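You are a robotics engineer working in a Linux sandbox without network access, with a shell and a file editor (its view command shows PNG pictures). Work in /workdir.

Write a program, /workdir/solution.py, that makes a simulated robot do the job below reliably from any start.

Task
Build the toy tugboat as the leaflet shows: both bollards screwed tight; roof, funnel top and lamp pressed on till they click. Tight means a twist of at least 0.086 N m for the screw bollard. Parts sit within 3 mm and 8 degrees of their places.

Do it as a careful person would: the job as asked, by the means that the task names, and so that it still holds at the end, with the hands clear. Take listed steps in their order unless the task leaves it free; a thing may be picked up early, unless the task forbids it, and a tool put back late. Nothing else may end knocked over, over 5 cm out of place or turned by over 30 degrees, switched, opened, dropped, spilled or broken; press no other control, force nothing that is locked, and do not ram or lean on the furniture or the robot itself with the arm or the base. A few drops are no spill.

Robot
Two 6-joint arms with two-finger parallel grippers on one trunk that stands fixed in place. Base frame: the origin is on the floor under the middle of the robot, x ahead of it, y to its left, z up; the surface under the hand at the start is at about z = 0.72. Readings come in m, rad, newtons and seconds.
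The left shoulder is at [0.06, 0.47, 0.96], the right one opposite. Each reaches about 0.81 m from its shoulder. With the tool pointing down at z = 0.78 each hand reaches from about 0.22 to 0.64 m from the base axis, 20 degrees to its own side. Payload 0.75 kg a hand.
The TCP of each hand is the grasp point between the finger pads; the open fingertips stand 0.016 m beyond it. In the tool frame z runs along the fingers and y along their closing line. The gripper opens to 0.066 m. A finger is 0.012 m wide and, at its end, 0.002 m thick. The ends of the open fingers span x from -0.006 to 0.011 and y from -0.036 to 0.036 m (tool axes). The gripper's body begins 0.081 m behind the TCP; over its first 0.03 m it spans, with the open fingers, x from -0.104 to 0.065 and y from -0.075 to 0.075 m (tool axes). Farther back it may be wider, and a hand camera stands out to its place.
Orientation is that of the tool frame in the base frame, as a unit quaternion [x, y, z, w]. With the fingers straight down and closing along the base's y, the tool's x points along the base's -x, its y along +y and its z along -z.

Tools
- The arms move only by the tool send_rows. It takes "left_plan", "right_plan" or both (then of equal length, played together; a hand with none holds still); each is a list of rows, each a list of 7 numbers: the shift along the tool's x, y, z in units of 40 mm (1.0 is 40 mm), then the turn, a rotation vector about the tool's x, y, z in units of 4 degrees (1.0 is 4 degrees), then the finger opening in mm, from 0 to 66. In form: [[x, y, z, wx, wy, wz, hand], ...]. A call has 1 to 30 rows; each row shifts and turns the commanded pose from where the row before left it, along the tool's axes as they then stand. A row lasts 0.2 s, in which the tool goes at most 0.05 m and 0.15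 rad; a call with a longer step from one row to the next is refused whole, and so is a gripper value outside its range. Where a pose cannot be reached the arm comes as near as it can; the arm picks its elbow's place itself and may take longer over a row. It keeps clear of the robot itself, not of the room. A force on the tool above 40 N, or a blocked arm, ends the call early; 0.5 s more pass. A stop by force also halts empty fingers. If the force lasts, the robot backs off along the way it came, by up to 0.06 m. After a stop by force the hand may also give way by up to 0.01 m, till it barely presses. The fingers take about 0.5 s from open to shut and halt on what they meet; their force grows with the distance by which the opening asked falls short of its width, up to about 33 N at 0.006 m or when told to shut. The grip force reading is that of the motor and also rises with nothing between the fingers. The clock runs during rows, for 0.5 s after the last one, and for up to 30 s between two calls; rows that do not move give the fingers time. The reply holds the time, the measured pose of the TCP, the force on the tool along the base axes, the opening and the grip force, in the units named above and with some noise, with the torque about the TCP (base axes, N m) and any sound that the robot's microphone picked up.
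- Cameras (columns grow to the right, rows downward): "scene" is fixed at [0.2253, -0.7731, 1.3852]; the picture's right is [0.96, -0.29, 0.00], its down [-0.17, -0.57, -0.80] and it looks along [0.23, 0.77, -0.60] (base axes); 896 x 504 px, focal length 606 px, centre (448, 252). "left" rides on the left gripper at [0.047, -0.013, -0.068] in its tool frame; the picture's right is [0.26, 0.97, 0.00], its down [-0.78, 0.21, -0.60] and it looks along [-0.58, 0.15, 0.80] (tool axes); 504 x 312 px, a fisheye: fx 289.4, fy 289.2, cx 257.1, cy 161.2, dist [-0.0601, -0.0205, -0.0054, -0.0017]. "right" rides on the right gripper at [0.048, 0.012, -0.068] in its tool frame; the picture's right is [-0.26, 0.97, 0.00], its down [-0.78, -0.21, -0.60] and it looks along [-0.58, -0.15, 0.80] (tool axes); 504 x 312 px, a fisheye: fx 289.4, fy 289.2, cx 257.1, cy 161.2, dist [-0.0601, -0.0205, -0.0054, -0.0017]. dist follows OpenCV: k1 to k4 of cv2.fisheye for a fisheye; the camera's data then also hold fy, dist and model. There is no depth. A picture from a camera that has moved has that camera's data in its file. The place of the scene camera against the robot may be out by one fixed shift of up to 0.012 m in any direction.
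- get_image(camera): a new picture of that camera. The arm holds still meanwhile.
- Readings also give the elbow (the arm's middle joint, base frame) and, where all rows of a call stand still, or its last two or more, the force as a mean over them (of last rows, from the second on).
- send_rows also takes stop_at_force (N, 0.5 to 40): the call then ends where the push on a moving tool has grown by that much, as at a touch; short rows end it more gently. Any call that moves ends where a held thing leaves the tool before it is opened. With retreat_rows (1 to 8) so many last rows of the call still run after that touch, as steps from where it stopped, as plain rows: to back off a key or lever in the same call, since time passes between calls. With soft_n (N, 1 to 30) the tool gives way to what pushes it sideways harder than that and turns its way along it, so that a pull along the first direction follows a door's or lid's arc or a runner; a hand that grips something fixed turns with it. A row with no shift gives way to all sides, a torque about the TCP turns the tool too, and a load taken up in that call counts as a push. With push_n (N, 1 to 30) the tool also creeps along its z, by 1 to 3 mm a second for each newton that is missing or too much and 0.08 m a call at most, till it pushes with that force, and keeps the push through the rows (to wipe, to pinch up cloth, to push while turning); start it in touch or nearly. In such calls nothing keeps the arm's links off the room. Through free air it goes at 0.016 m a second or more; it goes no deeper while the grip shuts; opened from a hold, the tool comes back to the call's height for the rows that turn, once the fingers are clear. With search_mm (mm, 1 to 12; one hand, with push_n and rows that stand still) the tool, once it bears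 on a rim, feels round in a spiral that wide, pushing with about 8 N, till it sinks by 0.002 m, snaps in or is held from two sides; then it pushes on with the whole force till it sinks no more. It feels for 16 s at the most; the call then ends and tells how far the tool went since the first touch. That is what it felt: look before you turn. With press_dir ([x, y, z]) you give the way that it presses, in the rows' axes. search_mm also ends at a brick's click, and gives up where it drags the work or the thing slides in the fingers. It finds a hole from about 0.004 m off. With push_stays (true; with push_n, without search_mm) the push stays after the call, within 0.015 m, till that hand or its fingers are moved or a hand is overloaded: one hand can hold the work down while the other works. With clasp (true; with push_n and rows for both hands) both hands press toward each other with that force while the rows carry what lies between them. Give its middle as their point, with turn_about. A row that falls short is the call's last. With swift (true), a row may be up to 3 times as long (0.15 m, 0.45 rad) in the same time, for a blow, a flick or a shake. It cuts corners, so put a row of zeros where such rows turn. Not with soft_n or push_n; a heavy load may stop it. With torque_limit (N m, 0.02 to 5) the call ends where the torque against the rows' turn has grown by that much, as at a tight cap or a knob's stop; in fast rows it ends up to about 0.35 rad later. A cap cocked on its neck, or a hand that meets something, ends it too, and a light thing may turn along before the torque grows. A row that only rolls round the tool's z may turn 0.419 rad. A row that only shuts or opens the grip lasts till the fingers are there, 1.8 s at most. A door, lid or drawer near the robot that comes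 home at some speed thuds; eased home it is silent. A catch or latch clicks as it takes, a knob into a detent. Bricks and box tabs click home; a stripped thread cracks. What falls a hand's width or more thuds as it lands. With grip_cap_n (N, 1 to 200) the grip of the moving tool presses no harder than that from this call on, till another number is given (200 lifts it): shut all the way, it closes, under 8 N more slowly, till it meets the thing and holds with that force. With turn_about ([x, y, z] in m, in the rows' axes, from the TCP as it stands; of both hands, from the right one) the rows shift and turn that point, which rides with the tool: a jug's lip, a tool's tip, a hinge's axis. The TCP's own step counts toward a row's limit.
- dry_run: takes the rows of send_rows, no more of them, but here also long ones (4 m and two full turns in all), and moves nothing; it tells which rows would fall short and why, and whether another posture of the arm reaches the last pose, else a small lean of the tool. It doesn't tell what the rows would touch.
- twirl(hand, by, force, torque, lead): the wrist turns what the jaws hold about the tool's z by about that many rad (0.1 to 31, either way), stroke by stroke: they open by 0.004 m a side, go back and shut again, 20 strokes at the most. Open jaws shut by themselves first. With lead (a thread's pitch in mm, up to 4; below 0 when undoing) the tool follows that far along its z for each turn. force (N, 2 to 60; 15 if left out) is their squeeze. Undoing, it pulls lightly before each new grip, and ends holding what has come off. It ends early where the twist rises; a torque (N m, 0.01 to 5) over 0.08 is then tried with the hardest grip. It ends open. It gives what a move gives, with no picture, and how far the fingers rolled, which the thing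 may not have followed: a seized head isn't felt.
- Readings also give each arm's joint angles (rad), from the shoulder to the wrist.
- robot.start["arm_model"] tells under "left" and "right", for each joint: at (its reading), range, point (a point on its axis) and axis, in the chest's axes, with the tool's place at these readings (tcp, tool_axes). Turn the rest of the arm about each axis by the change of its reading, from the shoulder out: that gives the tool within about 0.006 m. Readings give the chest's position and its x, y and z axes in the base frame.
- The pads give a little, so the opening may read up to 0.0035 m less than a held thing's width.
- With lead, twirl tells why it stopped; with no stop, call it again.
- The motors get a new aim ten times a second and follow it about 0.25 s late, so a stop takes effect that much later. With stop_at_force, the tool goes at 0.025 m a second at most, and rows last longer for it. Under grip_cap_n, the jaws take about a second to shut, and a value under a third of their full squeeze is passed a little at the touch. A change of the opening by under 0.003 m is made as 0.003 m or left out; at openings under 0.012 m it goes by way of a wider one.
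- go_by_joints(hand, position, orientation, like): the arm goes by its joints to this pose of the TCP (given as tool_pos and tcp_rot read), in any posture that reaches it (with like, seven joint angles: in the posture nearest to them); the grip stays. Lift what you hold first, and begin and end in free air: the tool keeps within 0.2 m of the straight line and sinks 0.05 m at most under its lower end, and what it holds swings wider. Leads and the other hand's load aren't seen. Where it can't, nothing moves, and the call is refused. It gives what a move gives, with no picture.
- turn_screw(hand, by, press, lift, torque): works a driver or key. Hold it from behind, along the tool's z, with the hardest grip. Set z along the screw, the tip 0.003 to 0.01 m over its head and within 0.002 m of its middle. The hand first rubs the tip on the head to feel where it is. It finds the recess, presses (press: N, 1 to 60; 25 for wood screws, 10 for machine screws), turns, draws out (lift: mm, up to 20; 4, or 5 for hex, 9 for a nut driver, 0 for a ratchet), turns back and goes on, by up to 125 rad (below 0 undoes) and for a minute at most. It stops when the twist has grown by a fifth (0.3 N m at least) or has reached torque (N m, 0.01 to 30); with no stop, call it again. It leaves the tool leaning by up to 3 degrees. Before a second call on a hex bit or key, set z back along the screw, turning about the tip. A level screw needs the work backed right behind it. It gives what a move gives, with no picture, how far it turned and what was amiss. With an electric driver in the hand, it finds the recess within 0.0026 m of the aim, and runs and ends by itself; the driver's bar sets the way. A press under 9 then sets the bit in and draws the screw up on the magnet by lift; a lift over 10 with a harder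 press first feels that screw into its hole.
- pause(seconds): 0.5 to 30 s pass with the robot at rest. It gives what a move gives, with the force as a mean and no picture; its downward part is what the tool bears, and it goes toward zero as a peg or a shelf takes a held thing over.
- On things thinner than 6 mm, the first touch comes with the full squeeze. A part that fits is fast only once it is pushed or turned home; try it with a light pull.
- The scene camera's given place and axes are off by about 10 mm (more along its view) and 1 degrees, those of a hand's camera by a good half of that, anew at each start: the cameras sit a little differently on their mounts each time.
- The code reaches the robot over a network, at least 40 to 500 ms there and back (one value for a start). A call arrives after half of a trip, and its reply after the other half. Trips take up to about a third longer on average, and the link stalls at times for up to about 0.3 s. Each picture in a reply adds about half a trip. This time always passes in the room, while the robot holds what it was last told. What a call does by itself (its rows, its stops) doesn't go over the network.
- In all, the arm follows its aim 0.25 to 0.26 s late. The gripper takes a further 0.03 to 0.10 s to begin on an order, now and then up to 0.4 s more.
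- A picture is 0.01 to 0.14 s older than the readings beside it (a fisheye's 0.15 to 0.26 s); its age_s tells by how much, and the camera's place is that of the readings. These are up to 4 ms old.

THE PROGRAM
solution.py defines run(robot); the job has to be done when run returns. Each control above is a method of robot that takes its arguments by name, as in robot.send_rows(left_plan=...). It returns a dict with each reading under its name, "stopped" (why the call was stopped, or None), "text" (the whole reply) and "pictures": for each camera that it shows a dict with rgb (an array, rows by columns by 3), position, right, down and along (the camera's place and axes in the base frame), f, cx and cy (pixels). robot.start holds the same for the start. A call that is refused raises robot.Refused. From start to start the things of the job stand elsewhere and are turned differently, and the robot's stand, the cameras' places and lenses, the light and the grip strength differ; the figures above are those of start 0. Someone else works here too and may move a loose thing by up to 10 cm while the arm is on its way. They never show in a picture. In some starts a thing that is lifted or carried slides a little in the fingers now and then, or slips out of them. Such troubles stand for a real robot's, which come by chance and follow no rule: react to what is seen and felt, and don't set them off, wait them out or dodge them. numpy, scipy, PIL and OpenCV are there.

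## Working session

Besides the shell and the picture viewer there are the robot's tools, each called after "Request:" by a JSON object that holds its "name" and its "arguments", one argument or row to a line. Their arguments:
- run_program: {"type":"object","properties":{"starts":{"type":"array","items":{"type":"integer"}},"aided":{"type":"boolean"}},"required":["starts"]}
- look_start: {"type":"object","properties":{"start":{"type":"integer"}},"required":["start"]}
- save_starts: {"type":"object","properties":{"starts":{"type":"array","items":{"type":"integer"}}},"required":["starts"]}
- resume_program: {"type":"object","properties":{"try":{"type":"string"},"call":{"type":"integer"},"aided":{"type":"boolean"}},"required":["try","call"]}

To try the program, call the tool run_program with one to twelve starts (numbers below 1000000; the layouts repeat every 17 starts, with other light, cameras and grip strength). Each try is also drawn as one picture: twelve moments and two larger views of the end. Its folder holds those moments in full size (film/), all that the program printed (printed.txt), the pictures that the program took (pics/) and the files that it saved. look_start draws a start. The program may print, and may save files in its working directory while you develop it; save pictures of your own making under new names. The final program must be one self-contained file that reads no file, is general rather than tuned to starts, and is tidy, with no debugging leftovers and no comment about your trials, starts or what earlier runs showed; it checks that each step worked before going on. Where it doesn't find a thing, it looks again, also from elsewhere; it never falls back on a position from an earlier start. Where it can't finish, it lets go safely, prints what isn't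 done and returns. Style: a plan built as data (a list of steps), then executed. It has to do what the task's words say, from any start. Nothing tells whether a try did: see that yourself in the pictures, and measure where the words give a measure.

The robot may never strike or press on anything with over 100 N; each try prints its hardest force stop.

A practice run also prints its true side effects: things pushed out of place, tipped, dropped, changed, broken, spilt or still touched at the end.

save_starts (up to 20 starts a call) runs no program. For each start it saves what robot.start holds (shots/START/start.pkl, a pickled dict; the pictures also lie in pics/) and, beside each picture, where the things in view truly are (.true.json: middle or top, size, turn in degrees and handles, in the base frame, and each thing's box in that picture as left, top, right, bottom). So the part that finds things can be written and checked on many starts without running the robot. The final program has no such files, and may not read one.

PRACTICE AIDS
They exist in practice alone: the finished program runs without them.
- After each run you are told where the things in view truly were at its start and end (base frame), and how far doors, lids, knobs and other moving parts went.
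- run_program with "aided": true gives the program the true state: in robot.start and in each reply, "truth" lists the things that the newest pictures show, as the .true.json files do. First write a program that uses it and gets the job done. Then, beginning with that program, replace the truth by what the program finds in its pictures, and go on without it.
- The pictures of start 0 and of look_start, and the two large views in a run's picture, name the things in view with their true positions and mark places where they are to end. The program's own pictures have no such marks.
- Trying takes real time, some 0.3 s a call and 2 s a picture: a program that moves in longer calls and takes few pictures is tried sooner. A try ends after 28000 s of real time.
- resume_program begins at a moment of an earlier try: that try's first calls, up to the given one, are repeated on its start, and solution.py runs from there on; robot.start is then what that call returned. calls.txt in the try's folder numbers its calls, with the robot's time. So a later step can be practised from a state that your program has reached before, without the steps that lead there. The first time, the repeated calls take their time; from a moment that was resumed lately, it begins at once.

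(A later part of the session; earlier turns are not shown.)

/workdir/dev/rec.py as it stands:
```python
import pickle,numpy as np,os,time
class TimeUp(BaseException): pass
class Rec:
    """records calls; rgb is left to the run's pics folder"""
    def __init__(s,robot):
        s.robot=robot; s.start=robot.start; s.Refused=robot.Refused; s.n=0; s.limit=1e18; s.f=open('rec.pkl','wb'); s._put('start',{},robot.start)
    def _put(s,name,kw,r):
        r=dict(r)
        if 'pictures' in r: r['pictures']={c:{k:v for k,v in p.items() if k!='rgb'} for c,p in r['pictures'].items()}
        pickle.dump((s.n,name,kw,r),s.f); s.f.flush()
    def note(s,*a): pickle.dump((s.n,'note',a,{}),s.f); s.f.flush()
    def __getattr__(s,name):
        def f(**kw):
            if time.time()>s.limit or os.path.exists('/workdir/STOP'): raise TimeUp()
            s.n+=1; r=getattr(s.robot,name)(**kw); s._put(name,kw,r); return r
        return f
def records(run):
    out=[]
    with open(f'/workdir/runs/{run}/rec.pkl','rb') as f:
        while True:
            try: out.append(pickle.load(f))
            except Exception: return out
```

```bash
cd /workdir; for s in 6 7 12 16; do echo "== $s"; grep "stroke\|screw \|setback\|EXP\|sits\|sync" runs/028_start$s/log.txt | head -38 | cut -c1-200; done
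```

```text
== 6
 107   sits? [134.0 133.9 134.4] 0.93 0.67 0.22 None/boat/[-0.3 -1.5 0.3] o0107
 135   sits? [112.8 111.8 111.0] 0.43 6.46 0.74 None/boat/[-0.4 -0.1 0.2] o0135
 138   screw left 25 0.00 [-0.4 0.1 7.2 0.7 -0.3 -0.2] to go 36.21
 143     stroke 24 to go 33.09 [0.04] [1.5 -1.2] 24.30 [1.7 -0.4 -0.3]
 149     stroke 24 to go 29.97 [0.04] [0.8 1.6] 24.30 [3.4 -1.4 0.7]
 155     stroke 24 to go 26.85 [0.07] [0.3 0.3] 24.30 [1.0 -0.9 -0.5]
 161     stroke 24 to go 23.73 [0.07] [0.4 0.1] 24.30 [4.6 -3.0 0.2]
 167     stroke 24 to go 20.61 [0.06] [1.7 1.2] 24.30 [4.7 -3.0 -0.4]
 173     stroke 24 to go 17.49 [0.06] [2.3 0.2] 24.30 [5.1 -2.4 0.4]
 179     stroke 24 to go 14.37 [0.07] [1.1 0.8] 24.30 [4.7 -3.1 0.2]
 185     stroke 24 to go 11.25 [0.05] [1.5 0.7] 24.40 [3.2 -1.8 -0.4]
 191     stroke 24 to go 8.13 [0.07] [2.1 0.3] 24.40 [4.4 -1.5 -0.7]
 197     stroke 24 to go 5.01 [0.02] [2.7 1.0] 24.50 [2.5 -1.3 -0.1]
 203     stroke 24 to go 1.89 [0.03] [1.4 0.6] 24.60 [4.2 -2.8 0.4]
 211     stroke 24 to go -1.23 [0.05,0.08,0.01] [0.3 -0.6] 24.60 [4.0 -3.3 -0.7]
 219     stroke 8 to go -2.27 [0.16,0.30,0.29] [1.2 0.5] 24.80 [2.3 -1.3 4.5]
 232   EXP 20 18.00 [0.28/None,0.22/None,0.26/None,0.33/None,0.17/None,0.22/None,0.08/None,0.04/None]
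 233 !! setback aft bollard the left arm was stopped: stopped in row 2 (left hand): the held thing left the tool; the commanded pose is now the measured one
 239   sits? [116.6 48.0 118.0] 0.41 -0.14 0.09 None/boat/[0.9 -0.6 0.4] o0239
 242   screw left 25 0.00 [-0.2 -0.4 0.0 0.0 0.2 -0.6] to go 0.06
 249     stroke 8 to go -0.98 [0.25,0.21,0.18] [0.5 -0.4] 24.50 [0.3 1.1 2.4]
 262 !! setback aft bollard the left arm was stopped: stopped in row 3 (left hand): the held thing left the tool; the commanded pose is now the measured one
 268   sits? [115.0 51.6 115.9] 0.44 0.09 0.27 None/boat/[1.7 -0.4 0.6] o0268
 271   screw left 25 0.00 [-0.5 -0.1 0.3 -0.2 0.1 0.2] to go 1.32
 281     stroke 12 to go -0.24 [0.25,0.27,0.22] [2.7 -0.2] 24.80 [3.4 -1.9 -0.3]
 294 !! setback aft bollard the left arm was stopped: stopped in row 3 (left hand): the held thing left the tool; the commanded pose is now the measured one
 306 !! setback fore bollard the left arm was stopped: stopped in row 6 (left hand): the held thing left the tool; the commanded pose is now the measured one
 371   sits? [36.5 120.4 120.3] 0.64 8.50 3.39 None/boat/[-5.8 -1.8 1.3] o0371
 378   screw right 17 25.00 [-0.4 -0.3 8.7 -2.9 1.6 0.2] to go 43.66
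 385     stroke 16 to go 41.58 [0.11] [1.4 -0.9] 24.50 [-3.8 -5.3 1.1]
 392     stroke 16 to go 39.50 [0.02] [1.9 -0.9] 24.40 [-2.7 -4.1 0.1]
 399     stroke 16 to go 37.42 [-0.10] [3.2 -2.5] 24.30 [-4.0 -5.6 0.7]
 406     stroke 16 to go 35.34 [-0.02] [2.6 -2.8] 24.30 [-3.9 -5.3 0.0]
 413     stroke 16 to go 33.26 [-0.04] [3.7 -2.3] 24.30 [-3.5 -4.9 -0.2]
 420     stroke 16 to go 31.18 [-0.09] [5.1 -0.9] 24.40 [-4.1 -6.7 1.3]
 427     stroke 16 to go 29.10 [-0.06] [4.7 0.0] 24.40 [-2.8 -5.0 2.2]
 434     stroke 16 to go 27.02 [-0.05] [2.9 -4.0] 24.30 [-4.4 -6.2 -0.7]
 441     stroke 16 to go 24.94 [-0.03] [3.3 -3.3] 24.40 [-4.6 -6.5 -0.3]
== 7
 109   sits? [136.0 136.3 136.2] 1.88 1.24 0.26 None/boat/[0.5 -0.6 0.2] o0109
 112   sits? [131.4 132.5 131.6] 1.12 0.87 0.11 None/boat/[0.3 -0.0 0.1] o0112
 141   sits? [115.9 113.8 113.4] 0.42 6.90 0.92 None/boat/[0.8 1.4 0.0] o0141
 146   screw right 21 15.00 [-0.5 -0.2 7.6 0.8 0.2 -0.2] to go 38.30
 150     stroke 20 to go 35.70 [-0.02] [1.2 -0.3] 24.80 [-3.8 -5.3 0.0]
 156     stroke 20 to go 33.10 [0.05] [1.7 1.0] 24.80 [-2.8 -4.2 0.3]
 162     stroke 20 to go 30.50 [0.04] [1.3 0.7] 24.60 [-3.1 -3.6 0.6]
 168     stroke 20 to go 27.90 [-0.01] [1.9 0.3] 24.80 [-3.5 -4.8 0.1]
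 174     stroke 20 to go 25.30 [0.02] [3.3 -3.5] 24.60 [-4.4 -4.8 0.5]
 180     stroke 20 to go 22.70 [0.02] [2.2 0.7] 24.60 [-4.4 -5.7 0.9]
 186     stroke 20 to go 20.10 [0.05] [2.4 0.5] 24.40 [-4.5 -6.0 1.1]
 192     stroke 20 to go 17.50 [0.11] [2.3 0.9] 24.40 [-2.9 -3.1 0.9]
 198     stroke 20 to go 14.90 [0.08] [2.5 -0.1] 24.40 [-3.2 -5.2 0.1]
 204     stroke 20 to go 12.30 [0.02] [3.0 0.7] 24.40 [-3.0 -4.1 0.2]
 210     stroke 20 to go 9.70 [0.01] [3.1 0.8] 24.40 [-3.5 -3.9 -0.4]
 216     stroke 20 to go 7.10 [0.00] [2.3 0.7] 24.40 [-4.3 -5.1 0.0]
 222     stroke 20 to go 4.50 [0.05] [2.3 0.7] 24.40 [-4.6 -6.2 1.0]
 228     stroke 20 to go 1.90 [-0.01] [2.2 0.8] 24.40 [-4.7 -5.0 0.3]
 236     stroke 20 to go -0.70 [0.17,0.14,0.17] [2.0 1.6] 24.40 [-4.4 -4.7 1.4]
 243     stroke 2 to go -0.96 [0.31,0.28] [0.4 0.4] 24.80 [5.7 5.5 -0.9]
 254   EXP 20 15.20 [0.09/None,0.18/None,0.24/None,0.08/None,0.16/None,0.21/None]
 259   sits? [121.3 120.0 119.2] 0.30 0.48 0.15 None/boat/[-0.0 0.4 -1.3] o0259
 309   sits? [111.9 111.8 110.6] 0.68 6.65 0.70 None/boat/[-0.6 1.3 -1.0] o0309
 312   screw right 25 5.00 [0.7 0.0 7.1 0.6 0.0 0.0] to go 35.89
 319     stroke 24 to go 32.77 [0.03] [1.8 -1.2] 24.60 [-1.7 -1.5 -1.3]
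 325     stroke 24 to go 29.65 [0.04] [1.4 -0.4] 24.60 [-1.3 -1.6 -0.2]
 331     stroke 24 to go 26.53 [0.08] [0.9 -0.4] 24.60 [-2.4 -1.1 1.2]
 337     stroke 24 to go 23.41 [0.07] [1.1 -0.1] 24.40 [-3.0 -2.2 0.8]
 343     stroke 24 to go 20.29 [0.04] [1.1 0.1] 24.40 [-2.8 -1.7 -0.3]
 349     stroke 24 to go 17.17 [0.04] [1.7 -0.0] 24.40 [-2.7 -2.1 2.0]
 355     stroke 24 to go 14.05 [0.06] [1.8 -0.5] 24.40 [-2.6 -1.8 -1.1]
 361     stroke 24 to go 10.93 [0.04] [1.2 -0.0] 24.40 [-3.1 -3.6 0.3]
 367     stroke 24 to go 7.81 [0.06] [1.5 -0.1] 24.40 [-2.2 -2.5 -1.4]
 373     stroke 24 to go 4.69 [0.03] [1.5 -0.5] 24.40 [-3.4 -1.1 1.1]
 379     stroke 24 to go 1.57 [0.03] [1.4 -0.5] 24.40 [-1.5 -2.7 -0.9]
 387     stroke 24 to go -1.55 [0.06,0.04,0.05] [1.6 0.0] 24.40 [-3.8 -2.8 0.3]
 395     stroke 8 to go -2.59 [0.16,0.20,0.34] [0.7 -0.8] 24.40 [2.7 1.9 -1.2]
 408   EXP 20 14.30 [0.17/None,0.22/None,0.25/None,0.34/None,0.08/None,0.17/None,0.25/None,0.21/None]
== 12
 110   sits? [129.2 129.0 129.3] 0.46 0.62 0.17 None/boat/[0.1 -0.1 -0.3] o0110
 136   sits? [110.6 110.0 112.0] 0.68 7.10 0.49 None/boat/[0.6 0.1 -0.4] o0136
 139   screw left 17 25.00 [0.2 0.4 7.4 0.2 -0.1 59.8] to go 36.98
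 143     stroke 16 to go 34.90 [-0.06] [2.5 -0.6] 24.10 [-4.4 3.8 1.2]
 149     stroke 16 to go 32.82 [0.05] [4.2 -3.2] 24.50 [-3.8 2.7 -0.6]
 156     stroke 16 to go 30.74 [-0.01] [1.7 -3.1] 24.10 [-3.8 2.8 -0.5]
 162     stroke 16 to go 28.66 [-0.02] [1.6 -1.8] 24.50 [-5.6 1.7 1.4]
 168     stroke 16 to go 26.58 [-0.01] [3.3 -1.8] 24.50 [-4.7 2.8 0.2]
 174     stroke 16 to go 24.50 [-0.05] [0.8 -1.7] 24.50 [-4.6 2.6 -0.1]
 180     stroke 16 to go 22.42 [-0.05] [0.9 -2.5] 24.50 [-5.2 3.1 -0.4]
 186     stroke 16 to go 20.34 [0.05] [1.2 -1.1] 24.50 [-4.6 2.4 1.1]
 192     stroke 16 to go 18.26 [0.02] [1.5 -2.7] 24.50 [-5.6 3.0 0.0]
 198     stroke 16 to go 16.18 [-0.05] [0.6 -2.3] 24.50 [-4.0 1.6 -0.4]
 204     stroke 16 to go 14.10 [0.01] [1.2 -2.4] 24.50 [-6.0 2.8 0.0]
 210     stroke 16 to go 12.02 [-0.03] [2.3 -1.7] 24.50 [-3.3 3.1 0.5]
 216     stroke 16 to go 9.94 [-0.02] [3.1 -2.6] 24.50 [-4.9 3.0 0.3]
 222     stroke 16 to go 7.86 [-0.02] [3.3 -3.2] 24.50 [-3.8 3.5 -0.2]
 228     stroke 16 to go 5.78 [-0.01] [3.3 -3.2] 24.50 [-4.9 2.0 -0.7]
 234     stroke 16 to go 3.70 [-0.01] [1.0 -2.7] 24.50 [-4.8 3.0 0.3]
 240     stroke 16 to go 1.62 [0.00] [2.1 -2.1] 24.50 [-3.3 1.8 -0.4]
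 247     stroke 16 to go -0.46 [0.00,-0.00] [3.0 -2.9] 24.50 [-3.1 2.1 -0.6]
 256     stroke 16 to go -2.54 [0.12,0.18,0.13,0.21] [4.2 -2.9] 24.80 [-4.9 1.8 0.1]
 265     stroke 9 to go -3.71 [0.07,0.21,0.21,0.30] [8.1 -0.4] 21.30 [-10.6 9.3 13.3]
 275   EXP 20 16.60 [0.09/None,0.11/None,0.10/None,0.18/None,0.09/None]
 280   sits? [115.2 114.7 115.7] 0.15 0.46 0.66 None/boat/[0.3 0.2 -1.4] o0280
 330   sits? [115.3 113.9 113.6] 0.92 5.90 0.80 None/boat/[-0.5 0.3 -1.6] o0330
 333   screw right 21 15.00 [0.1 0.4 6.1 0.6 0.6 -0.2] to go 30.56
 337 !! setback fore bollard the bollard did not come tight
 343   sits? [120.3 125.4 125.0] 0.53 6.72 0.14 None/boat/[-0.5 0.3 -1.4] o0343
 346 !! setback fore bollard the bollard is not where it was
 350   sits? [30.7 118.9 48.3] 3.85 9.67 0.70 None/boat/[-0.3 -0.5 -1.6] o0350
 353   sits? [86.7 84.4 86.2] 2.95 4.12 0.46 None/boat/[-0.4 0.2 -1.4] o0353
 382   sits? [112.9 113.8 111.8] 0.49 6.65 0.73 None/boat/[0.4 -0.1 -1.4] o0382
 385   screw right 21 15.00 [-0.3 1.0 6.2 0.3 0.5 -0.6] to go 31.32
 385 !! setback fore bollard the right arm cannot follow its line
== 16
 104   sits? [133.3 133.1 133.6] 1.76 0.48 0.16 None/boat/[0.3 0.1 0.0] o0104
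 127   sits? [113.5 114.8 112.6] 0.29 7.43 0.14 None/boat/[1.5 1.3 0.2] o0127
 130   screw left 25 15.00 [-0.4 -0.1 7.5 0.1 0.2 -0.5] to go 37.66
 135     stroke 24 to go 34.54 [0.09] [0.4 0.4] 24.60 [-3.5 2.2 0.8]
 141     stroke 24 to go 31.42 [0.02] [2.4 -1.4] 24.40 [-3.2 1.6 0.7]
 147     stroke 24 to go 28.30 [0.06] [4.2 -2.3] 24.40 [-3.4 1.2 -0.8]
 153     stroke 24 to go 25.18 [0.04] [5.0 -1.0] 24.40 [-3.9 3.2 0.1]
 160     stroke 24 to go 22.06 [0.01] [4.1 -1.1] 24.40 [-3.3 2.5 0.6]
 166     stroke 24 to go 18.94 [0.02] [4.6 -2.2] 24.60 [-4.7 2.6 0.9]
 172     stroke 24 to go 15.82 [0.06] [5.3 -1.6] 24.60 [-3.0 2.1 1.0]
 179     stroke 24 to go 12.70 [0.01] [5.4 -0.6] 24.60 [-2.7 0.9 -0.3]
 186     stroke 24 to go 9.58 [0.08] [5.2 -0.7] 24.60 [-2.2 2.8 1.7]
 192     stroke 24 to go 6.46 [0.02] [6.9 -1.7] 24.60 [-2.2 2.0 -0.8]
 198     stroke 24 to go 3.34 [0.01] [6.8 -1.0] 24.80 [-3.3 2.7 1.1]
 204     stroke 24 to go 0.22 [0.00] [6.3 -1.2] 24.80 [-2.8 2.1 -0.2]
 212     stroke 8 to go -0.82 [0.18,0.30,0.20] [2.3 -0.7] 24.80 [2.6 -1.3 -0.8]
 221 !! setback aft bollard the left arm was stopped: stopped in row 3 (left hand): the held thing left the tool; the commanded pose is now the measured one
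 222 !! setback aft bollard the left arm was stopped: stopped in row 1 (left hand): the held thing left the tool; the commanded pose is now the measured one
 228   sits? [113.1 109.4 112.4] 0.42 0.46 0.59 None/boat/[0.7 1.2 -1.3] o0228
 231   screw left 25 10.00 [-1.0 0.1 0.9 -0.5 0.2 0.2] to go 4.60
 236     stroke 24 to go 1.48 [0.24] [0.5 -0.3] 24.60 [-5.5 1.7 2.7]
 247     stroke 24 to go -1.64 [0.03,0.15,0.21,0.13,0.27] [2.5 -0.6] 24.60 [-4.5 0.6 0.0]
 254     stroke 2 to go -1.90 [0.23,0.18] [1.8 -1.1] 24.80 [2.4 -3.8 -2.2]
 267   EXP 20 15.90 [0.14/None,0.14/None,0.19/None,0.23/None,0.14/None,0.13/None,0.15/None,0.28/None]
 280   EXP 200 28.10 [0.23/None,0.25/None,0.34/None,0.23/None,0.17/None,0.30/None,0.43/None,0.17/None]
 285   sits? [108.8 109.5 110.0] 0.58 0.56 0.26 None/boat/[0.2 0.4 -1.7] o0285
 310   sits? [58.0 99.5 100.9] 0.39 7.61 0.31 None/boat/[-0.1 1.3 -1.6] o0310
 315   screw right 25 10.00 [-0.2 -0.6 7.2 -0.2 0.2 14.5] to go 36.44
 319     stroke 24 to go 33.32 [-0.03] [1.6 -1.7] 24.80 [-5.5 -6.3 0.1]
 325     stroke 24 to go 30.20 [0.02] [0.3 -0.9] 24.80 [-4.1 -3.7 0.9]
 331     stroke 24 to go 27.08 [0.03] [1.8 -0.2] 24.80 [-3.5 -4.9 0.5]
 337     stroke 24 to go 23.96 [0.07] [2.4 -0.5] 24.60 [-5.3 -6.6 1.5]
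 343     stroke 24 to go 20.84 [0.03] [1.2 -0.7] 24.60 [-4.6 -5.3 0.8]
 349     stroke 24 to go 17.72 [0.04] [1.6 0.2] 24.60 [-5.2 -5.8 1.1]
 355     stroke 24 to go 14.60 [0.02] [1.5 -1.1] 24.60 [-5.9 -6.3 1.2]
 361     stroke 24 to go 11.48 [0.02] [1.2 0.0] 24.40 [-4.3 -5.0 0.1]
 367     stroke 24 to go 8.36 [-0.02] [1.1 -0.7] 24.40 [-5.3 -6.1 0.3]
 373     stroke 24 to go 5.24 [0.12] [2.3 0.2] 24.40 [-0.7 -0.9 1.7]
```

```bash
cd /workdir; wc -l src/*.py; cat solution.py; cat dev/harness.py
```

```text
   278 src/arm.py
   227 src/bench.py
   252 src/geo.py
   165 src/job.py
   213 src/parts.py
   243 src/plan.py
   310 src/scene.py
   135 src/space.py
    37 src/steps.py
   174 src/vis.py
   382 src/work.py
  2416 total
import sys; sys.path[:0]=['/workdir/dev']
from harness import *
import harness
def experiment(self,poses,at,opening):
    arm=self.arm; self.nth=getattr(self,'nth',0)+1
    for cap in ((20,) if self.nth==1 else (20,200)):
        arm.follow(arm.joints_at(poses[list(range(at,-1,-1))+[0]]),free=False)
        arm.set_grip(0,grip_cap_n=cap); out=[]
        for at in range(3,len(poses),3):
            arm.follow(arm.joints_at(poses[at-2:at+1]),free=False)
            out.append((arm.twist,str(arm.link.reply.get('heard'))[:12]))
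        note('  EXP',cap,arm.link.reply[arm.side+'_grip_force'],out)
        arm.ease_off(); arm.set_grip(opening); arm.get_in_step()
Hand.experiment=experiment
def run(robot):
    jobmod.TRIES=3
    dev_run(robot,skip=('weight',),until='fore bollard',limit=35)
"""dev harness: logging, overlays and state pickles"""
import sys; sys.path[:0]=['/workdir/src','/workdir/dev','/workdir']
import job as jobmod,pickle,time,os,traceback
from job import *
from rec import Rec,TimeUp
from draw import overlay
np.set_printoptions(linewidth=250,suppress=True,legacy='1.25',precision=2)
U=np.array([MM]*3+[np.pi/180]*3)
KINDS={k.name:k for k in KIT+[HULL,DECK_PLATE,BOARD]}
class H: job=None; robot=None; base=0; log=None
def fmt(x):
    if isinstance(x,Shot):
        n=H.robot.n+H.base; B=H.job.bench
        cv2.imwrite(f'o{n:04d}.jpg',overlay(x.picture,x.camera,[(p.shape,p.pose) for p in B.parts]+x.hand(),reach=2,spacing=3.0)); 
        pickle.dump(dict(side=x.arm.side,camera=x.camera,mount=x.arm.mount,opening=x.opening,parts=[(p.kind.name,p.pose) for p in B.parts]),open(f'o{n:04d}.pkl','wb'))
        return f'o{n:04d}'
    if isinstance(x,np.ndarray): return '['+' '.join(f'{v:.1f}' for v in (x/U if x.shape==(6,) else x.ravel()))+']'
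    if isinstance(x,list): return '['+','.join(fmt(v) for v in x)+']'
    if isinstance(x,tuple): return '/'.join(fmt(v) for v in x)
    if isinstance(x,(float,np.floating)): return f'{x:.2f}'
    return str(x)
def note(*a):
    H.log and H.log.write(f'{H.robot.n+H.base:4d} '+' '.join(fmt(x) for x in a)+'\n'); H.log and H.log.flush()
for m in list(sys.modules.values()):
    if getattr(m,'__file__',None) and '/workdir/src' in m.__file__: m.note=note
def save(job,tag):
    B=job.bench; P=B.parts; ix=lambda p:None if p is None else P.index(p); n=H.robot.n+H.base
    st=dict(n=n,arms=[{k:v for k,v in a.__dict__.items() if k!='link'} for a in B.arms],parts=[(p.kind.name,p.pose,p.fitted) for p in P],missing=[k.name for k in B.missing],
        hull=ix(B.hull),board=ix(B.board),leads=B.leads,done={k:ix(p) for k,p in job.fitted.items() if p in P},hand={k:v for k,v in job.hand.__dict__.items() if k not in('bench','arm','part')},arm=job.hand.arm and job.hand.arm.side,part=ix(job.hand.part))
    pickle.dump(st,open(f'state{n:04d}.pkl','wb')); note('== saved',tag)
def restore(job,path):
    st=pickle.load(open(path,'rb')); B=job.bench; H.base=st['n']
    for a,d in zip(B.arms,st['arms']): a.__dict__.update(d)
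    B.parts=[Part(KINDS[k],p) for k,p,f in st['parts']]
    for p,x in zip(B.parts,st['parts']): p.fitted=x[2]
    g=lambda i:None if i is None else B.parts[i]
    B.missing=[KINDS[k] for k in st['missing']]; B.hull,B.board=g(st['hull']),g(st['board']); B.leads=st.get('leads',[]); job.fitted={k:g(i) for k,i in st['done'].items()}
    job.hand.__dict__.update(st['hand']); job.hand.part=g(st['part']); job.hand.arm=st['arm'] and [a for a in B.arms if a.side==st['arm']][0]
def begin(robot,state=None):
    H.robot=Rec(robot); H.log=open('log.txt','w'); H.job=job=Job(H.robot)
    if state: restore(job,state)
    open('base','w').write(str(H.base))
    return job
def dev_run(robot,skip=(),limit=100,state=None,until=None):
    """the real job, but a failed step does not end it"""
    job=begin(robot,state); H.robot.limit=time.time()+limit*60; t0=time.time()
    STEPS[:]=[s for s in STEPS if not any(k in s.name for k in skip)]
    if until: del STEPS[[s.name for s in STEPS].index(until)+1:]
    real=job.persist; bad=[]
    def persist(name,action,*a):
        if state and name in('survey','clearing the way'): return
        if a and a[0].host not in job.fitted or name in bad: return
        if name=='inspection': STEPS[:]=[s for s in STEPS if s.name in job.fitted]
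        try: real(name,action,*a)
        except Exception as e:
            note('!!!! FAILED',name,str(e) if isinstance(e,Setback) else traceback.format_exc()); print('FAILED',name,repr(e)[:200]); bad.append(name)
            if name=='survey' or len(bad)>4: raise TimeUp()
            try: job.hand.recover()
            except Exception: note('!!!! recover',traceback.format_exc()); raise TimeUp()
        note('time',name,round(job.link.reply['clock']),'real',round(time.time()-t0),'cpu',round(time.process_time())); save(job,name)
    job.persist=persist
    try: job.build(); persist('winding up',job.wind_up)
    except TimeUp: print('TIME UP')
    print('undone',[s.name for s in job.undone],'astray',[s.name for s in job.astray])
```

```bash
cd /workdir; cat src/work.py
```

```text
from steps import *
# ---------------------------------------------------------------- picking and placing

STANDING = np.array([3 * MM, 0.4 * MM, 0.2 * MM, 0.012, 0.006, 0.012])
STEADY = np.array([0.3 * MM, 0.3 * MM, 0.4 * MM, 0.012, 0.008, 0.012])
SLIPPING = np.array([1 * MM, 0.3 * MM, 3 * MM, 0.012, 0.06, 0.012])
SEATED = np.array([1.5 * MM] * 3 + [0.03, 0.03, 0.05])
ON_STUD = np.array([0.7 * MM, 0.7 * MM, 4 * MM, 0.01, 0.01, 0.01])
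FIRM, THREAD, SCREW_GRIP, SCREW_GAP = 0.15, 1.25 * MM / (2 * np.pi), 20, 5 * MM
PRESSES = (8, 13, 18, 24, 30, 37, 45, 53)
CENTRE = np.zeros((1, 3))


class Hand:
    """The arm at work, the part that it holds, and the pose that it is steering for."""

    def __init__(self, bench):
        self.bench, self.arm, self.part = bench, None, None
        self.hold, self.width, self.share = np.eye(4), 0.0, 0.0
        self.goal, self.marks, self.owed = np.eye(4), CENTRE, 0.0

    @property
    def load(self):
        return carry(self.hold, self.part.shape.skin(5 * MM)) if self.part else NOTHING

    @property
    def points(self):
        return np.concatenate([hand_points(self.arm, self.width if self.part else self.arm.grip), self.load])

    @property
    def aside(self):
        return self.arm.offset(self.goal, self.marks)[0]

    @property
    def height(self):
        return self.arm.offset(self.goal, self.marks)[1]

    @property
    def emptied(self):
        return self.part is not None and self.arm.opening < self.width - 4 * MM

    def find_in_hand(self, shot, spread, starts):
        """The best fit of the held part from some starts, each a shift across the fingers, a shift down and a pitch."""
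        tool, part = self.arm.pose, self.part
        pad = frame(carry(tool, PAD), tool_turn(np.arctan2(-tool[0, 1], tool[1, 1]), 0))
        company, found = around(self.bench.parts, part), []
        for across, down, pitch in starts:
            part.pose = pad @ frame((across * MM, 0, down * MM), rot_y(pitch)) @ inverse(pad) @ tool @ self.hold
            share = fit([shot], company, [part], spread, (8, 5, 3, 2) if len(starts) > 1 else (3, 2), pad, True)[0]
            moved = step_of(inverse(pad) @ part.pose @ inverse(tool @ self.hold) @ pad)
            found.append((share - 0.01 * np.linalg.norm(moved / (MM, MM, MM, 0.05, 0.05, 0.05)), inverse(tool) @ part.pose))
            found[-1] += (moved,)  #DEV
        note('    in hand', len(starts), *max(found, key=lambda trial: trial[0])[::2])  #DEV
        return max(found, key=lambda trial: trial[0])[:2]

    def look(self, *doubtful, **options):
        """Take a picture; a part in the hand is found anew in it."""
        arm, part = self.arm, self.part
        if not part:
            return self.bench.look(arm, *doubtful, **options)
        if self.emptied:
            raise Setback(f"the {part.kind.name} has slipped out")
        part.pose = arm.pose @ self.hold
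        shot = self.bench.look(arm, part, *doubtful, **options)
        if not self.share:
            self.share, self.hold = self.find_in_hand(shot, STANDING, [(across, 0, 0) for across in (0, -2.5, 2.5)])
        else:
            share, hold = self.find_in_hand(shot, STEADY, [(0, 0, 0)])
            if share < max(self.share - 0.12, 0.4):
                starts = [(0, 0, 0), (0, 4, 0), (0, -4, 0), (3, 0, 0), (-3, 0, 0), (0, 0, 0.15), (0, 0, -0.15)]
                share, hold = max((share + 0.05, hold), self.find_in_hand(shot, SLIPPING, starts), key=lambda trial: trial[0])
            self.hold = hold
        part.pose = arm.pose @ self.hold
        note('  look', shot.quality, 'trim', step_of(inverse(arm.pose) @ arm.trim @ arm.pose), 'host', shot.moved, shot)  #DEV
        return shot

    def confirm(self, part, spread=NEARBY * (0.5, 0.5, 1, 1, 1, 0.3)):
        """See that a part is where it is thought to be, and correct its place."""
        before = part.pose  #DEV
        shot = self.look(part)
        worth, count = merit([shot], self.bench.parts, part, spread, (12, 8, 5, 3, 2))
        note('  look', shot.quality, 'trim', step_of(inverse(self.arm.pose) @ self.arm.trim @ self.arm.pose), 'part', (worth, count), step_of(inverse(before) @ part.pose), shot.moved, shot)  #DEV
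        if worth < LIKELY and count > 25:
            self.bench.lose(part)
            raise Setback(f"the {part.kind.name} is not where it was")

    def face(self, part, *eyes):
        """Bring a camera before a part, from another side than some eyes; tells whether one can get there."""
        ground = self.bench.ground()
        for arm in (self.arm, *self.bench.arms):
            joints = arm and viewpoint(arm, ground, part.middle, max(0.16, 1.5 * part.shape.radius), eyes, 0.85)
            if joints is not None:
                self.arm = arm
                self.bench.travel(arm, joints, ground)
                return True
        return False

    def sits(self, part, place, short, above=0.0):
        """Find a part that is in its place, `short` of it or where it was left; tells whether it sits, or is up to `above` higher."""
        bench, left, shots = self.bench, part.pose, [self.look(part)]
        for slack in (1.0, 1.4):
            seat, trials = place(), []
            for part.pose in (seat, lifted(seat, short), left):
                trials.append((merit(shots, bench.parts, part, SEATED)[0], part.pose))
            worth, part.pose = max(trials, key=lambda trial: trial[0])
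            aside, height, turn = part.misfit(seat)
            note('  sits?', np.array([t[0] for t in trials]) * 100, aside / MM, height / MM, np.degrees(turn), shots[-1].moved, shots[-1])  #DEV
            if worth * slack > 0.8 and max(aside, height - above, -height) < 1.8 * MM * slack and turn < 0.07 * slack:
                return True
            if slack == 1 and self.face(part, shots[0].camera[:3, 3]):
                shots.append(self.look(part))
        if worth < LIKELY:
            bench.lose(part)
        return False

    def clearance(self, goal, ground, least):
        """How far above a pose the hand and its load are clear of everything, as far as the arm reaches."""
        heights = np.arange(least, 0.12, 0.005)
        poses = np.array([lifted(goal, height) for height in heights])
        count = max(int(np.cumprod(self.arm.reaches(poses)).sum()), 1)
        return heights[ground.room(poses[:count], self.points).argmax()]

    def vantage(self, goal, ground, height):
        """A pose above the goal, drawn back so that the camera sees where the fingers are going."""
        above, tilt = lifted(goal, height), np.pi - lean(goal)
        backward = unit(-goal[:3, 2] * (1, 1, 0)) * min(height * np.tan(max(tilt - 0.25, 0)), 0.04) * (goal[2, 0] < 0)
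        for share in (1, 0.5):
            poses = np.array([shifted(above, backward * share * k) for k in (0, 0.5, 1)])
            room = ground.room(poses, self.points)
            if self.arm.reaches(poses).all() and room.min() == room[0]:
                return poses[-1]
        return above

    def opening_for(self, pose, width, ground):
        """The opening that leaves the fingers about as much room on their outer sides as toward a part between them."""
        openings = np.minimum(width + 2 * np.array([2.5, 4, 6, 8]) * MM, WIDE_OPEN)
        rooms = [ground.room(pose[None], paired(FINGER_POINTS, opening))[0] for opening in openings]
        return openings[np.minimum((openings - width) / 2, np.array([0, 1, 2, 3, 5, 8, 8])[rooms] * MM).argmax()]

    def approach(self, goal, least):
        """Go to where the camera sees a goal from above; gives the height over the goal."""
        ground = self.bench.ground(self.part)
        height = self.clearance(goal, ground, least)
        joints = self.arm.joints_at(self.vantage(goal, ground, height))
        if not np.isfinite(joints).all():
            raise Setback(f"the {self.arm.side} arm is too short")
        self.bench.travel(self.arm, joints, ground, self.load)
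        return height

    def come_down(self, goal, marks, start, end):
        """Go over the goal at one height and straight down to another."""
        self.goal, self.marks, self.owed = goal, marks, 0.0
        self.arm.follow(self.arm.lines(lifted(goal, start), lifted(goal, end)), settle=3 if self.part else 1)

    def steer(self, drop=0.0, circle=0.0):
        """Steer for the goal, and keep count of how far the arm has fallen short on its way down: that is how hard it pushes."""
        before = self.height
        self.arm.steer(self.goal, self.marks, drop, circle)
        sunk = max(before - self.height, 0)
        self.owed = max(drop - sunk + self.owed * (sunk < max(0.6 * drop, 1.5 * MM)), 0)
        note('    steer', drop / MM, circle / MM, (carry(self.arm.pose, self.marks) - carry(self.goal, self.marks)).mean(0) / MM, self.aside / MM, 'owed', self.owed / MM, 'F', self.arm.force)  #DEV

    def centre(self, within, times=3):
        for _ in range(times):
            if self.aside > within:
                self.steer()

    def lower(self, height, give=5 * MM, stride=10 * MM, guided=-1.0):
        """Go down till the marks are at a height over their places, or till the arm is held up by `give`.

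        Below the height `guided` the seat leads the part, and the goal gives way to it."""
        for _ in range(40):
            gap = self.height - height
            if gap < 0.7 * MM or self.owed > give:
                break
            self.steer(np.clip(gap - self.owed, 1.5 * MM, stride - self.owed))
            if self.height < guided:
                self.goal = shifted(self.goal, (carry(self.arm.pose, self.marks) - carry(self.goal, self.marks)).mean(0) * (0.3, 0.3, 0))

    def rise(self, least=25 * MM):
        """Go straight up till all is clear, and back to where the place just left shows."""
        arm, start, ground = self.arm, self.arm.pose, self.bench.ground(self.part)
        height = self.clearance(start, ground, least)
        try:
            path = arm.lines(lifted(start, height), self.vantage(start, ground, height), pace=0.7)
        except Setback:
            path = arm.path_to(arm.joints, raised(arm, arm.joints, start[2, 3] + height), 0.5)
        arm.follow(path, free=False, settle=0 if self.part else 2)

    def take(self, move):
        arm, part = move.arm, move.part
        self.arm, arm.grip = arm, self.opening_for(part.pose @ move.tool, move.width, self.bench.ground(part))
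        height = self.approach(part.pose @ move.tool, PICK_RISE)
        self.confirm(part)
        goal = part.pose @ move.tool
        arm.shunned.append(goal)
        self.come_down(goal, PAD + np.outer((-0.5, 0.5), (0, move.width, 0)), height, min(part.top - carry(goal, PAD)[2] + 8 * MM, height - 10 * MM))
        self.centre(max((arm.grip - move.width) / 4, 1.5 * MM))
        self.lower(MM)
        self.centre(1.5 * MM, 1)
        if self.height > 3 * MM:
            raise Setback(f"the fingers did not get down beside the {part.kind.name}")
        arm.set_grip(0, grip_cap_n=200)
        note('  gripped', arm.opening / MM, move.width / MM, self.aside / MM, self.height / MM)  #DEV
        if not -5 * MM < arm.opening - move.width < 2 * MM:
            raise Setback(f"the fingers did not close on the {part.kind.name}")
        seen = carry(inverse(arm.pose) @ goal, PAD)
        self.part, self.width, self.share = part, arm.opening + MM, 0.0
        self.hold = frame((seen[0], 0, seen[2])) @ frame(-PAD) @ inverse(move.tool)
        self.look(spread=DRIFT / 2)
        self.rise(PICK_RISE)
        arm.shunned.pop()

    @property
    def grips(self):
        return Grips(self.part.kind, [(inverse(self.hold), self.width, 0)])

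    def bring(self, place, depth, marks, host=None):
        """Hold the part just over its place; gives a function that takes aim anew from a fresh picture."""
        station = Station([self.arm], self.grips, place(), depth + 0.012, RELEASE_GAP).among(self.bench.ground(self.part))
        if not np.isfinite(station.least.min()):
            raise Setback(f"the {self.part.kind.name} cannot be placed as it is held")
        twin = station.best_twin(0, 0)

        def take_aim(spread=DRIFT / 2):
            self.look(spread=spread, host=host)
            self.goal, self.marks = place() @ twin @ inverse(self.hold), carry(self.hold @ inverse(twin), marks)

        height = self.approach(place() @ twin @ inverse(self.hold), depth + 0.025)
        take_aim(DRIFT)
        self.come_down(self.goal, self.marks, height, depth + 9 * MM)
        take_aim()
        return take_aim

    def insert(self, step, take_aim):
        """Lower the part into its seat, feeling round for the way in wherever it is held up; tells whether it went in."""
        self.centre(1.2 * MM)
        self.lower(step.depth + 2.5 * MM)
        self.centre(1.0 * MM, 1)
        for count in range(10):
            self.lower(step.rests - 3 * MM, 3 * MM, 5 * MM, step.depth - 3 * MM)
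            if self.height < step.rests + (min(2.5 * MM, (step.depth - step.rests) / 2) if count else 0.7 * MM):
                return self.aside < 6 * MM
            if count % 3 == 2:
                take_aim()
            elif count > 5:
                self.goal = shifted(self.goal, rot_z(2.4 * count) @ (2 * MM, 0, 0))
            self.steer(max(4.5 * MM - self.owed, MM * (self.owed < 7 * MM)), min(3 + count, 7) * MM)
        return False

    def press(self):
        """Push the part down ever harder, till it clicks."""
        arm, clicks, start = self.arm, self.arm.link.clicks, self.arm.pose
        for force in PRESSES:
            arm.push(start, self.marks.mean(0), force)
            note('  press', force, self.height / MM, self.aside / MM, arm.force, str({k: v for k, v in arm.link.reply.items() if not k.startswith(('left', 'right', 'chest', 'pictures', 'text', 'truth', 'clock', 'stopped'))}))  #DEV
            if arm.link.clicks > clicks or self.height < -6 * MM:
                break

    def put(self, step, place, host):
        """Put the held part in its place and, if that is asked, press it on; tells whether all went well."""
        clicks, take_aim = self.arm.link.clicks, self.bring(place, step.depth, step.marks, host)
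        for again in range(3):
            if again:
                self.come_down(self.goal, self.marks, step.depth + 9 * MM, step.depth + 9 * MM)
                take_aim()
            went_in = self.insert(step, take_aim)
            if step.fasten == "press":
                if self.arm.link.clicks == clicks and self.height < step.depth + 2 * MM and self.aside < 4 * MM:
                    self.press()
                went_in = self.arm.link.clicks > clicks
            note('  put', went_in, self.height / MM, self.aside / MM)  #DEV
            if went_in or self.height < step.depth - 4 * MM and self.aside < 4 * MM and (again or step.fasten != "press"):
                return went_in
            self.arm.ease_off()
        self.arm.shunned.append(self.goal)
        raise Setback(f"the {self.part.kind.name} did not go in")

    def let_go(self):
        arm, part = self.arm, self.part
        arm.ease_off()
        part.pose, self.part = arm.pose @ self.hold, None
        arm.set_grip(self.opening_for(arm.pose, self.width, self.bench.ground(part)))
        note('  opened', arm.opening / MM, arm.grip / MM, (arm.pose @ self.hold - part.pose)[:3, 3] / MM)  #DEV
        self.rise()

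    def set_down(self, pose):
        part = self.part
        self.bring(lambda: pose, 0.0, CENTRE)
        self.lower(-3 * MM, 2.5 * MM, 5 * MM)
        if self.height > 4.5 * MM:
            raise Setback(f"something is in the way of the {part.kind.name}")
        self.let_go()
        resting = self.goal @ self.hold
        part.pose = shifted(resting, (part.middle - carry(resting, part.shape.middle)) * (1, 1, 0))
        self.confirm(part)

    def put_away(self):
        """Put the held part on a free spot of the board, upright if the grip allows it."""
        part, here = self.part, self.arm.pose[:3, 3]
        for rests in (part.kind.rests[:1], part.kind.rests[1:]):
            spot = best_spot(self.bench, self.bench.ground(part), self.grips, [self.arm], rests,
                             lambda spot: spot.least.min() + 10 * np.linalg.norm(spot.pose[:3, 3] - here))
            if spot is not None:
                return self.set_down(spot.pose)
        self.goal, self.marks, self.owed = lifted(self.arm.pose, -0.3), PAD[None], 0.0
        self.lower(0.0, 3 * MM, 8 * MM)
        self.let_go()
        self.bench.lose(part)

    def recover(self):
        """After a setback: get clear of the work, with an empty hand."""
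        arm = self.arm
        if arm is None:
            return
        arm.ease_off()
        if self.emptied:
            self.bench.lose(self.part, carry(arm.pose, PAD))
            self.part = None
        if not self.part and arm.grip == 0:
            arm.set_grip(arm.opening + 6 * MM)
        if self.bench.ground(self.part).room(arm.pose[None], self.points)[0] < AMPLE:
            self.rise()
        if self.part:
            self.put_away()

    def push(self, part, stroke):
        """Move a part along the board with a fingertip, without bearing down on it, and find it again."""
        self.arm, stroke.arm.grip, before = stroke.arm, stroke.opening, part.middle
        height = self.approach(stroke.tool, PICK_RISE)
        self.confirm(part)
        self.come_down(shifted(stroke.tool, part.middle - before), stroke.tip[None], height, stroke.depth + 8 * MM)
        self.centre(1.2 * MM)
        self.lower(0.0, 3 * MM, 5 * MM)
        self.arm.ease_off()
        start = lifted(self.goal, max(self.height, 0))
        path = self.arm.joints_at(np.array([shifted(start, stroke.shift * part) for part in eased(7)]))
        if np.isfinite(path).all():
            self.arm.follow(path, free=False)
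        note('  pushed', start[2, 3] / MM - self.goal[2, 3] / MM, (self.arm.pose - shifted(self.goal, stroke.shift))[:3, 3] / MM, self.arm.force)  #DEV
        self.bench.lose(part, part.middle + stroke.shift)
        self.rise(PICK_RISE)
        self.bench.seek()

    def screw(self, part, seat):
        """Turn a bollard down its stud stroke by stroke, the last of the way by feel, till the twist stays over FIRM."""
        pinch = part.kind.pinches[0]
        opening = pinch.width + 2 * SCREW_GAP
        arm, swing = plan_swing(self.bench.arms, self.bench.ground(part), carry(seat, pinch.point), opening)
        self.arm, arm.grip = arm, opening
        height = self.approach(swing[0], 0.04)
        self.confirm(part, ON_STUD)
        to_go = max(part.pose[2, 3] - seat[2, 3], 0) / THREAD
        note('  screw', arm.side, len(swing), np.degrees(np.arccos(-swing[0][2, 2])), step_of(inverse(seat) @ part.pose), 'to go', to_go)  #DEV
        swing[:, :2, 3] += part.pose[:2, 3] - seat[:2, 3]
        self.come_down(swing[0], PAD[None], height, to_go * THREAD + 15 * MM)
        self.centre(1.5 * MM)
        self.lower(to_go * THREAD + MM)
        twists = [0.0] * 3
        while to_go > -5 * np.pi:
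            poses, at = lifted(swing, max(to_go - 1, 0) * THREAD), 0
            self.centre(2 * MM, 1)
            arm.set_grip(0, grip_cap_n=SCREW_GRIP)
            if abs(arm.opening - pinch.width) > 2.5 * MM:
                break
            first = len(twists)  #DEV
            while at < len(poses) - 1 and min(twists[-3:]) < FIRM:
                count = 1 if twists[-1] > FIRM else max(int(to_go / SWING_STEP), 6)
                path = arm.joints_at(poses[at + 1:at + 1 + count])
                arm.follow(path, free=False)
                at, to_go = at + len(path), to_go - len(path) * SWING_STEP
                twists.append(arm.twist)
            note('    stroke', at, 'to go', to_go, twists[first:], np.array(arm.offset(poses[at], self.marks)) / MM, arm.opening / MM, arm.force)  #DEV
            arm.ease_off()
            arm.set_grip(opening)
            arm.get_in_step()
            part.pose = lifted(seat, max(to_go, 0) * THREAD)
            if min(twists[-3:]) >= FIRM:
                if getattr(self, 'experiment', None): self.experiment(poses, at, opening)  #DEV
                return self.rise()
            arm.follow(arm.joints_at(poses[list(range(at, -1, -1)) + [0]]), free=False)
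        raise Setback("the bollard did not come tight")
```

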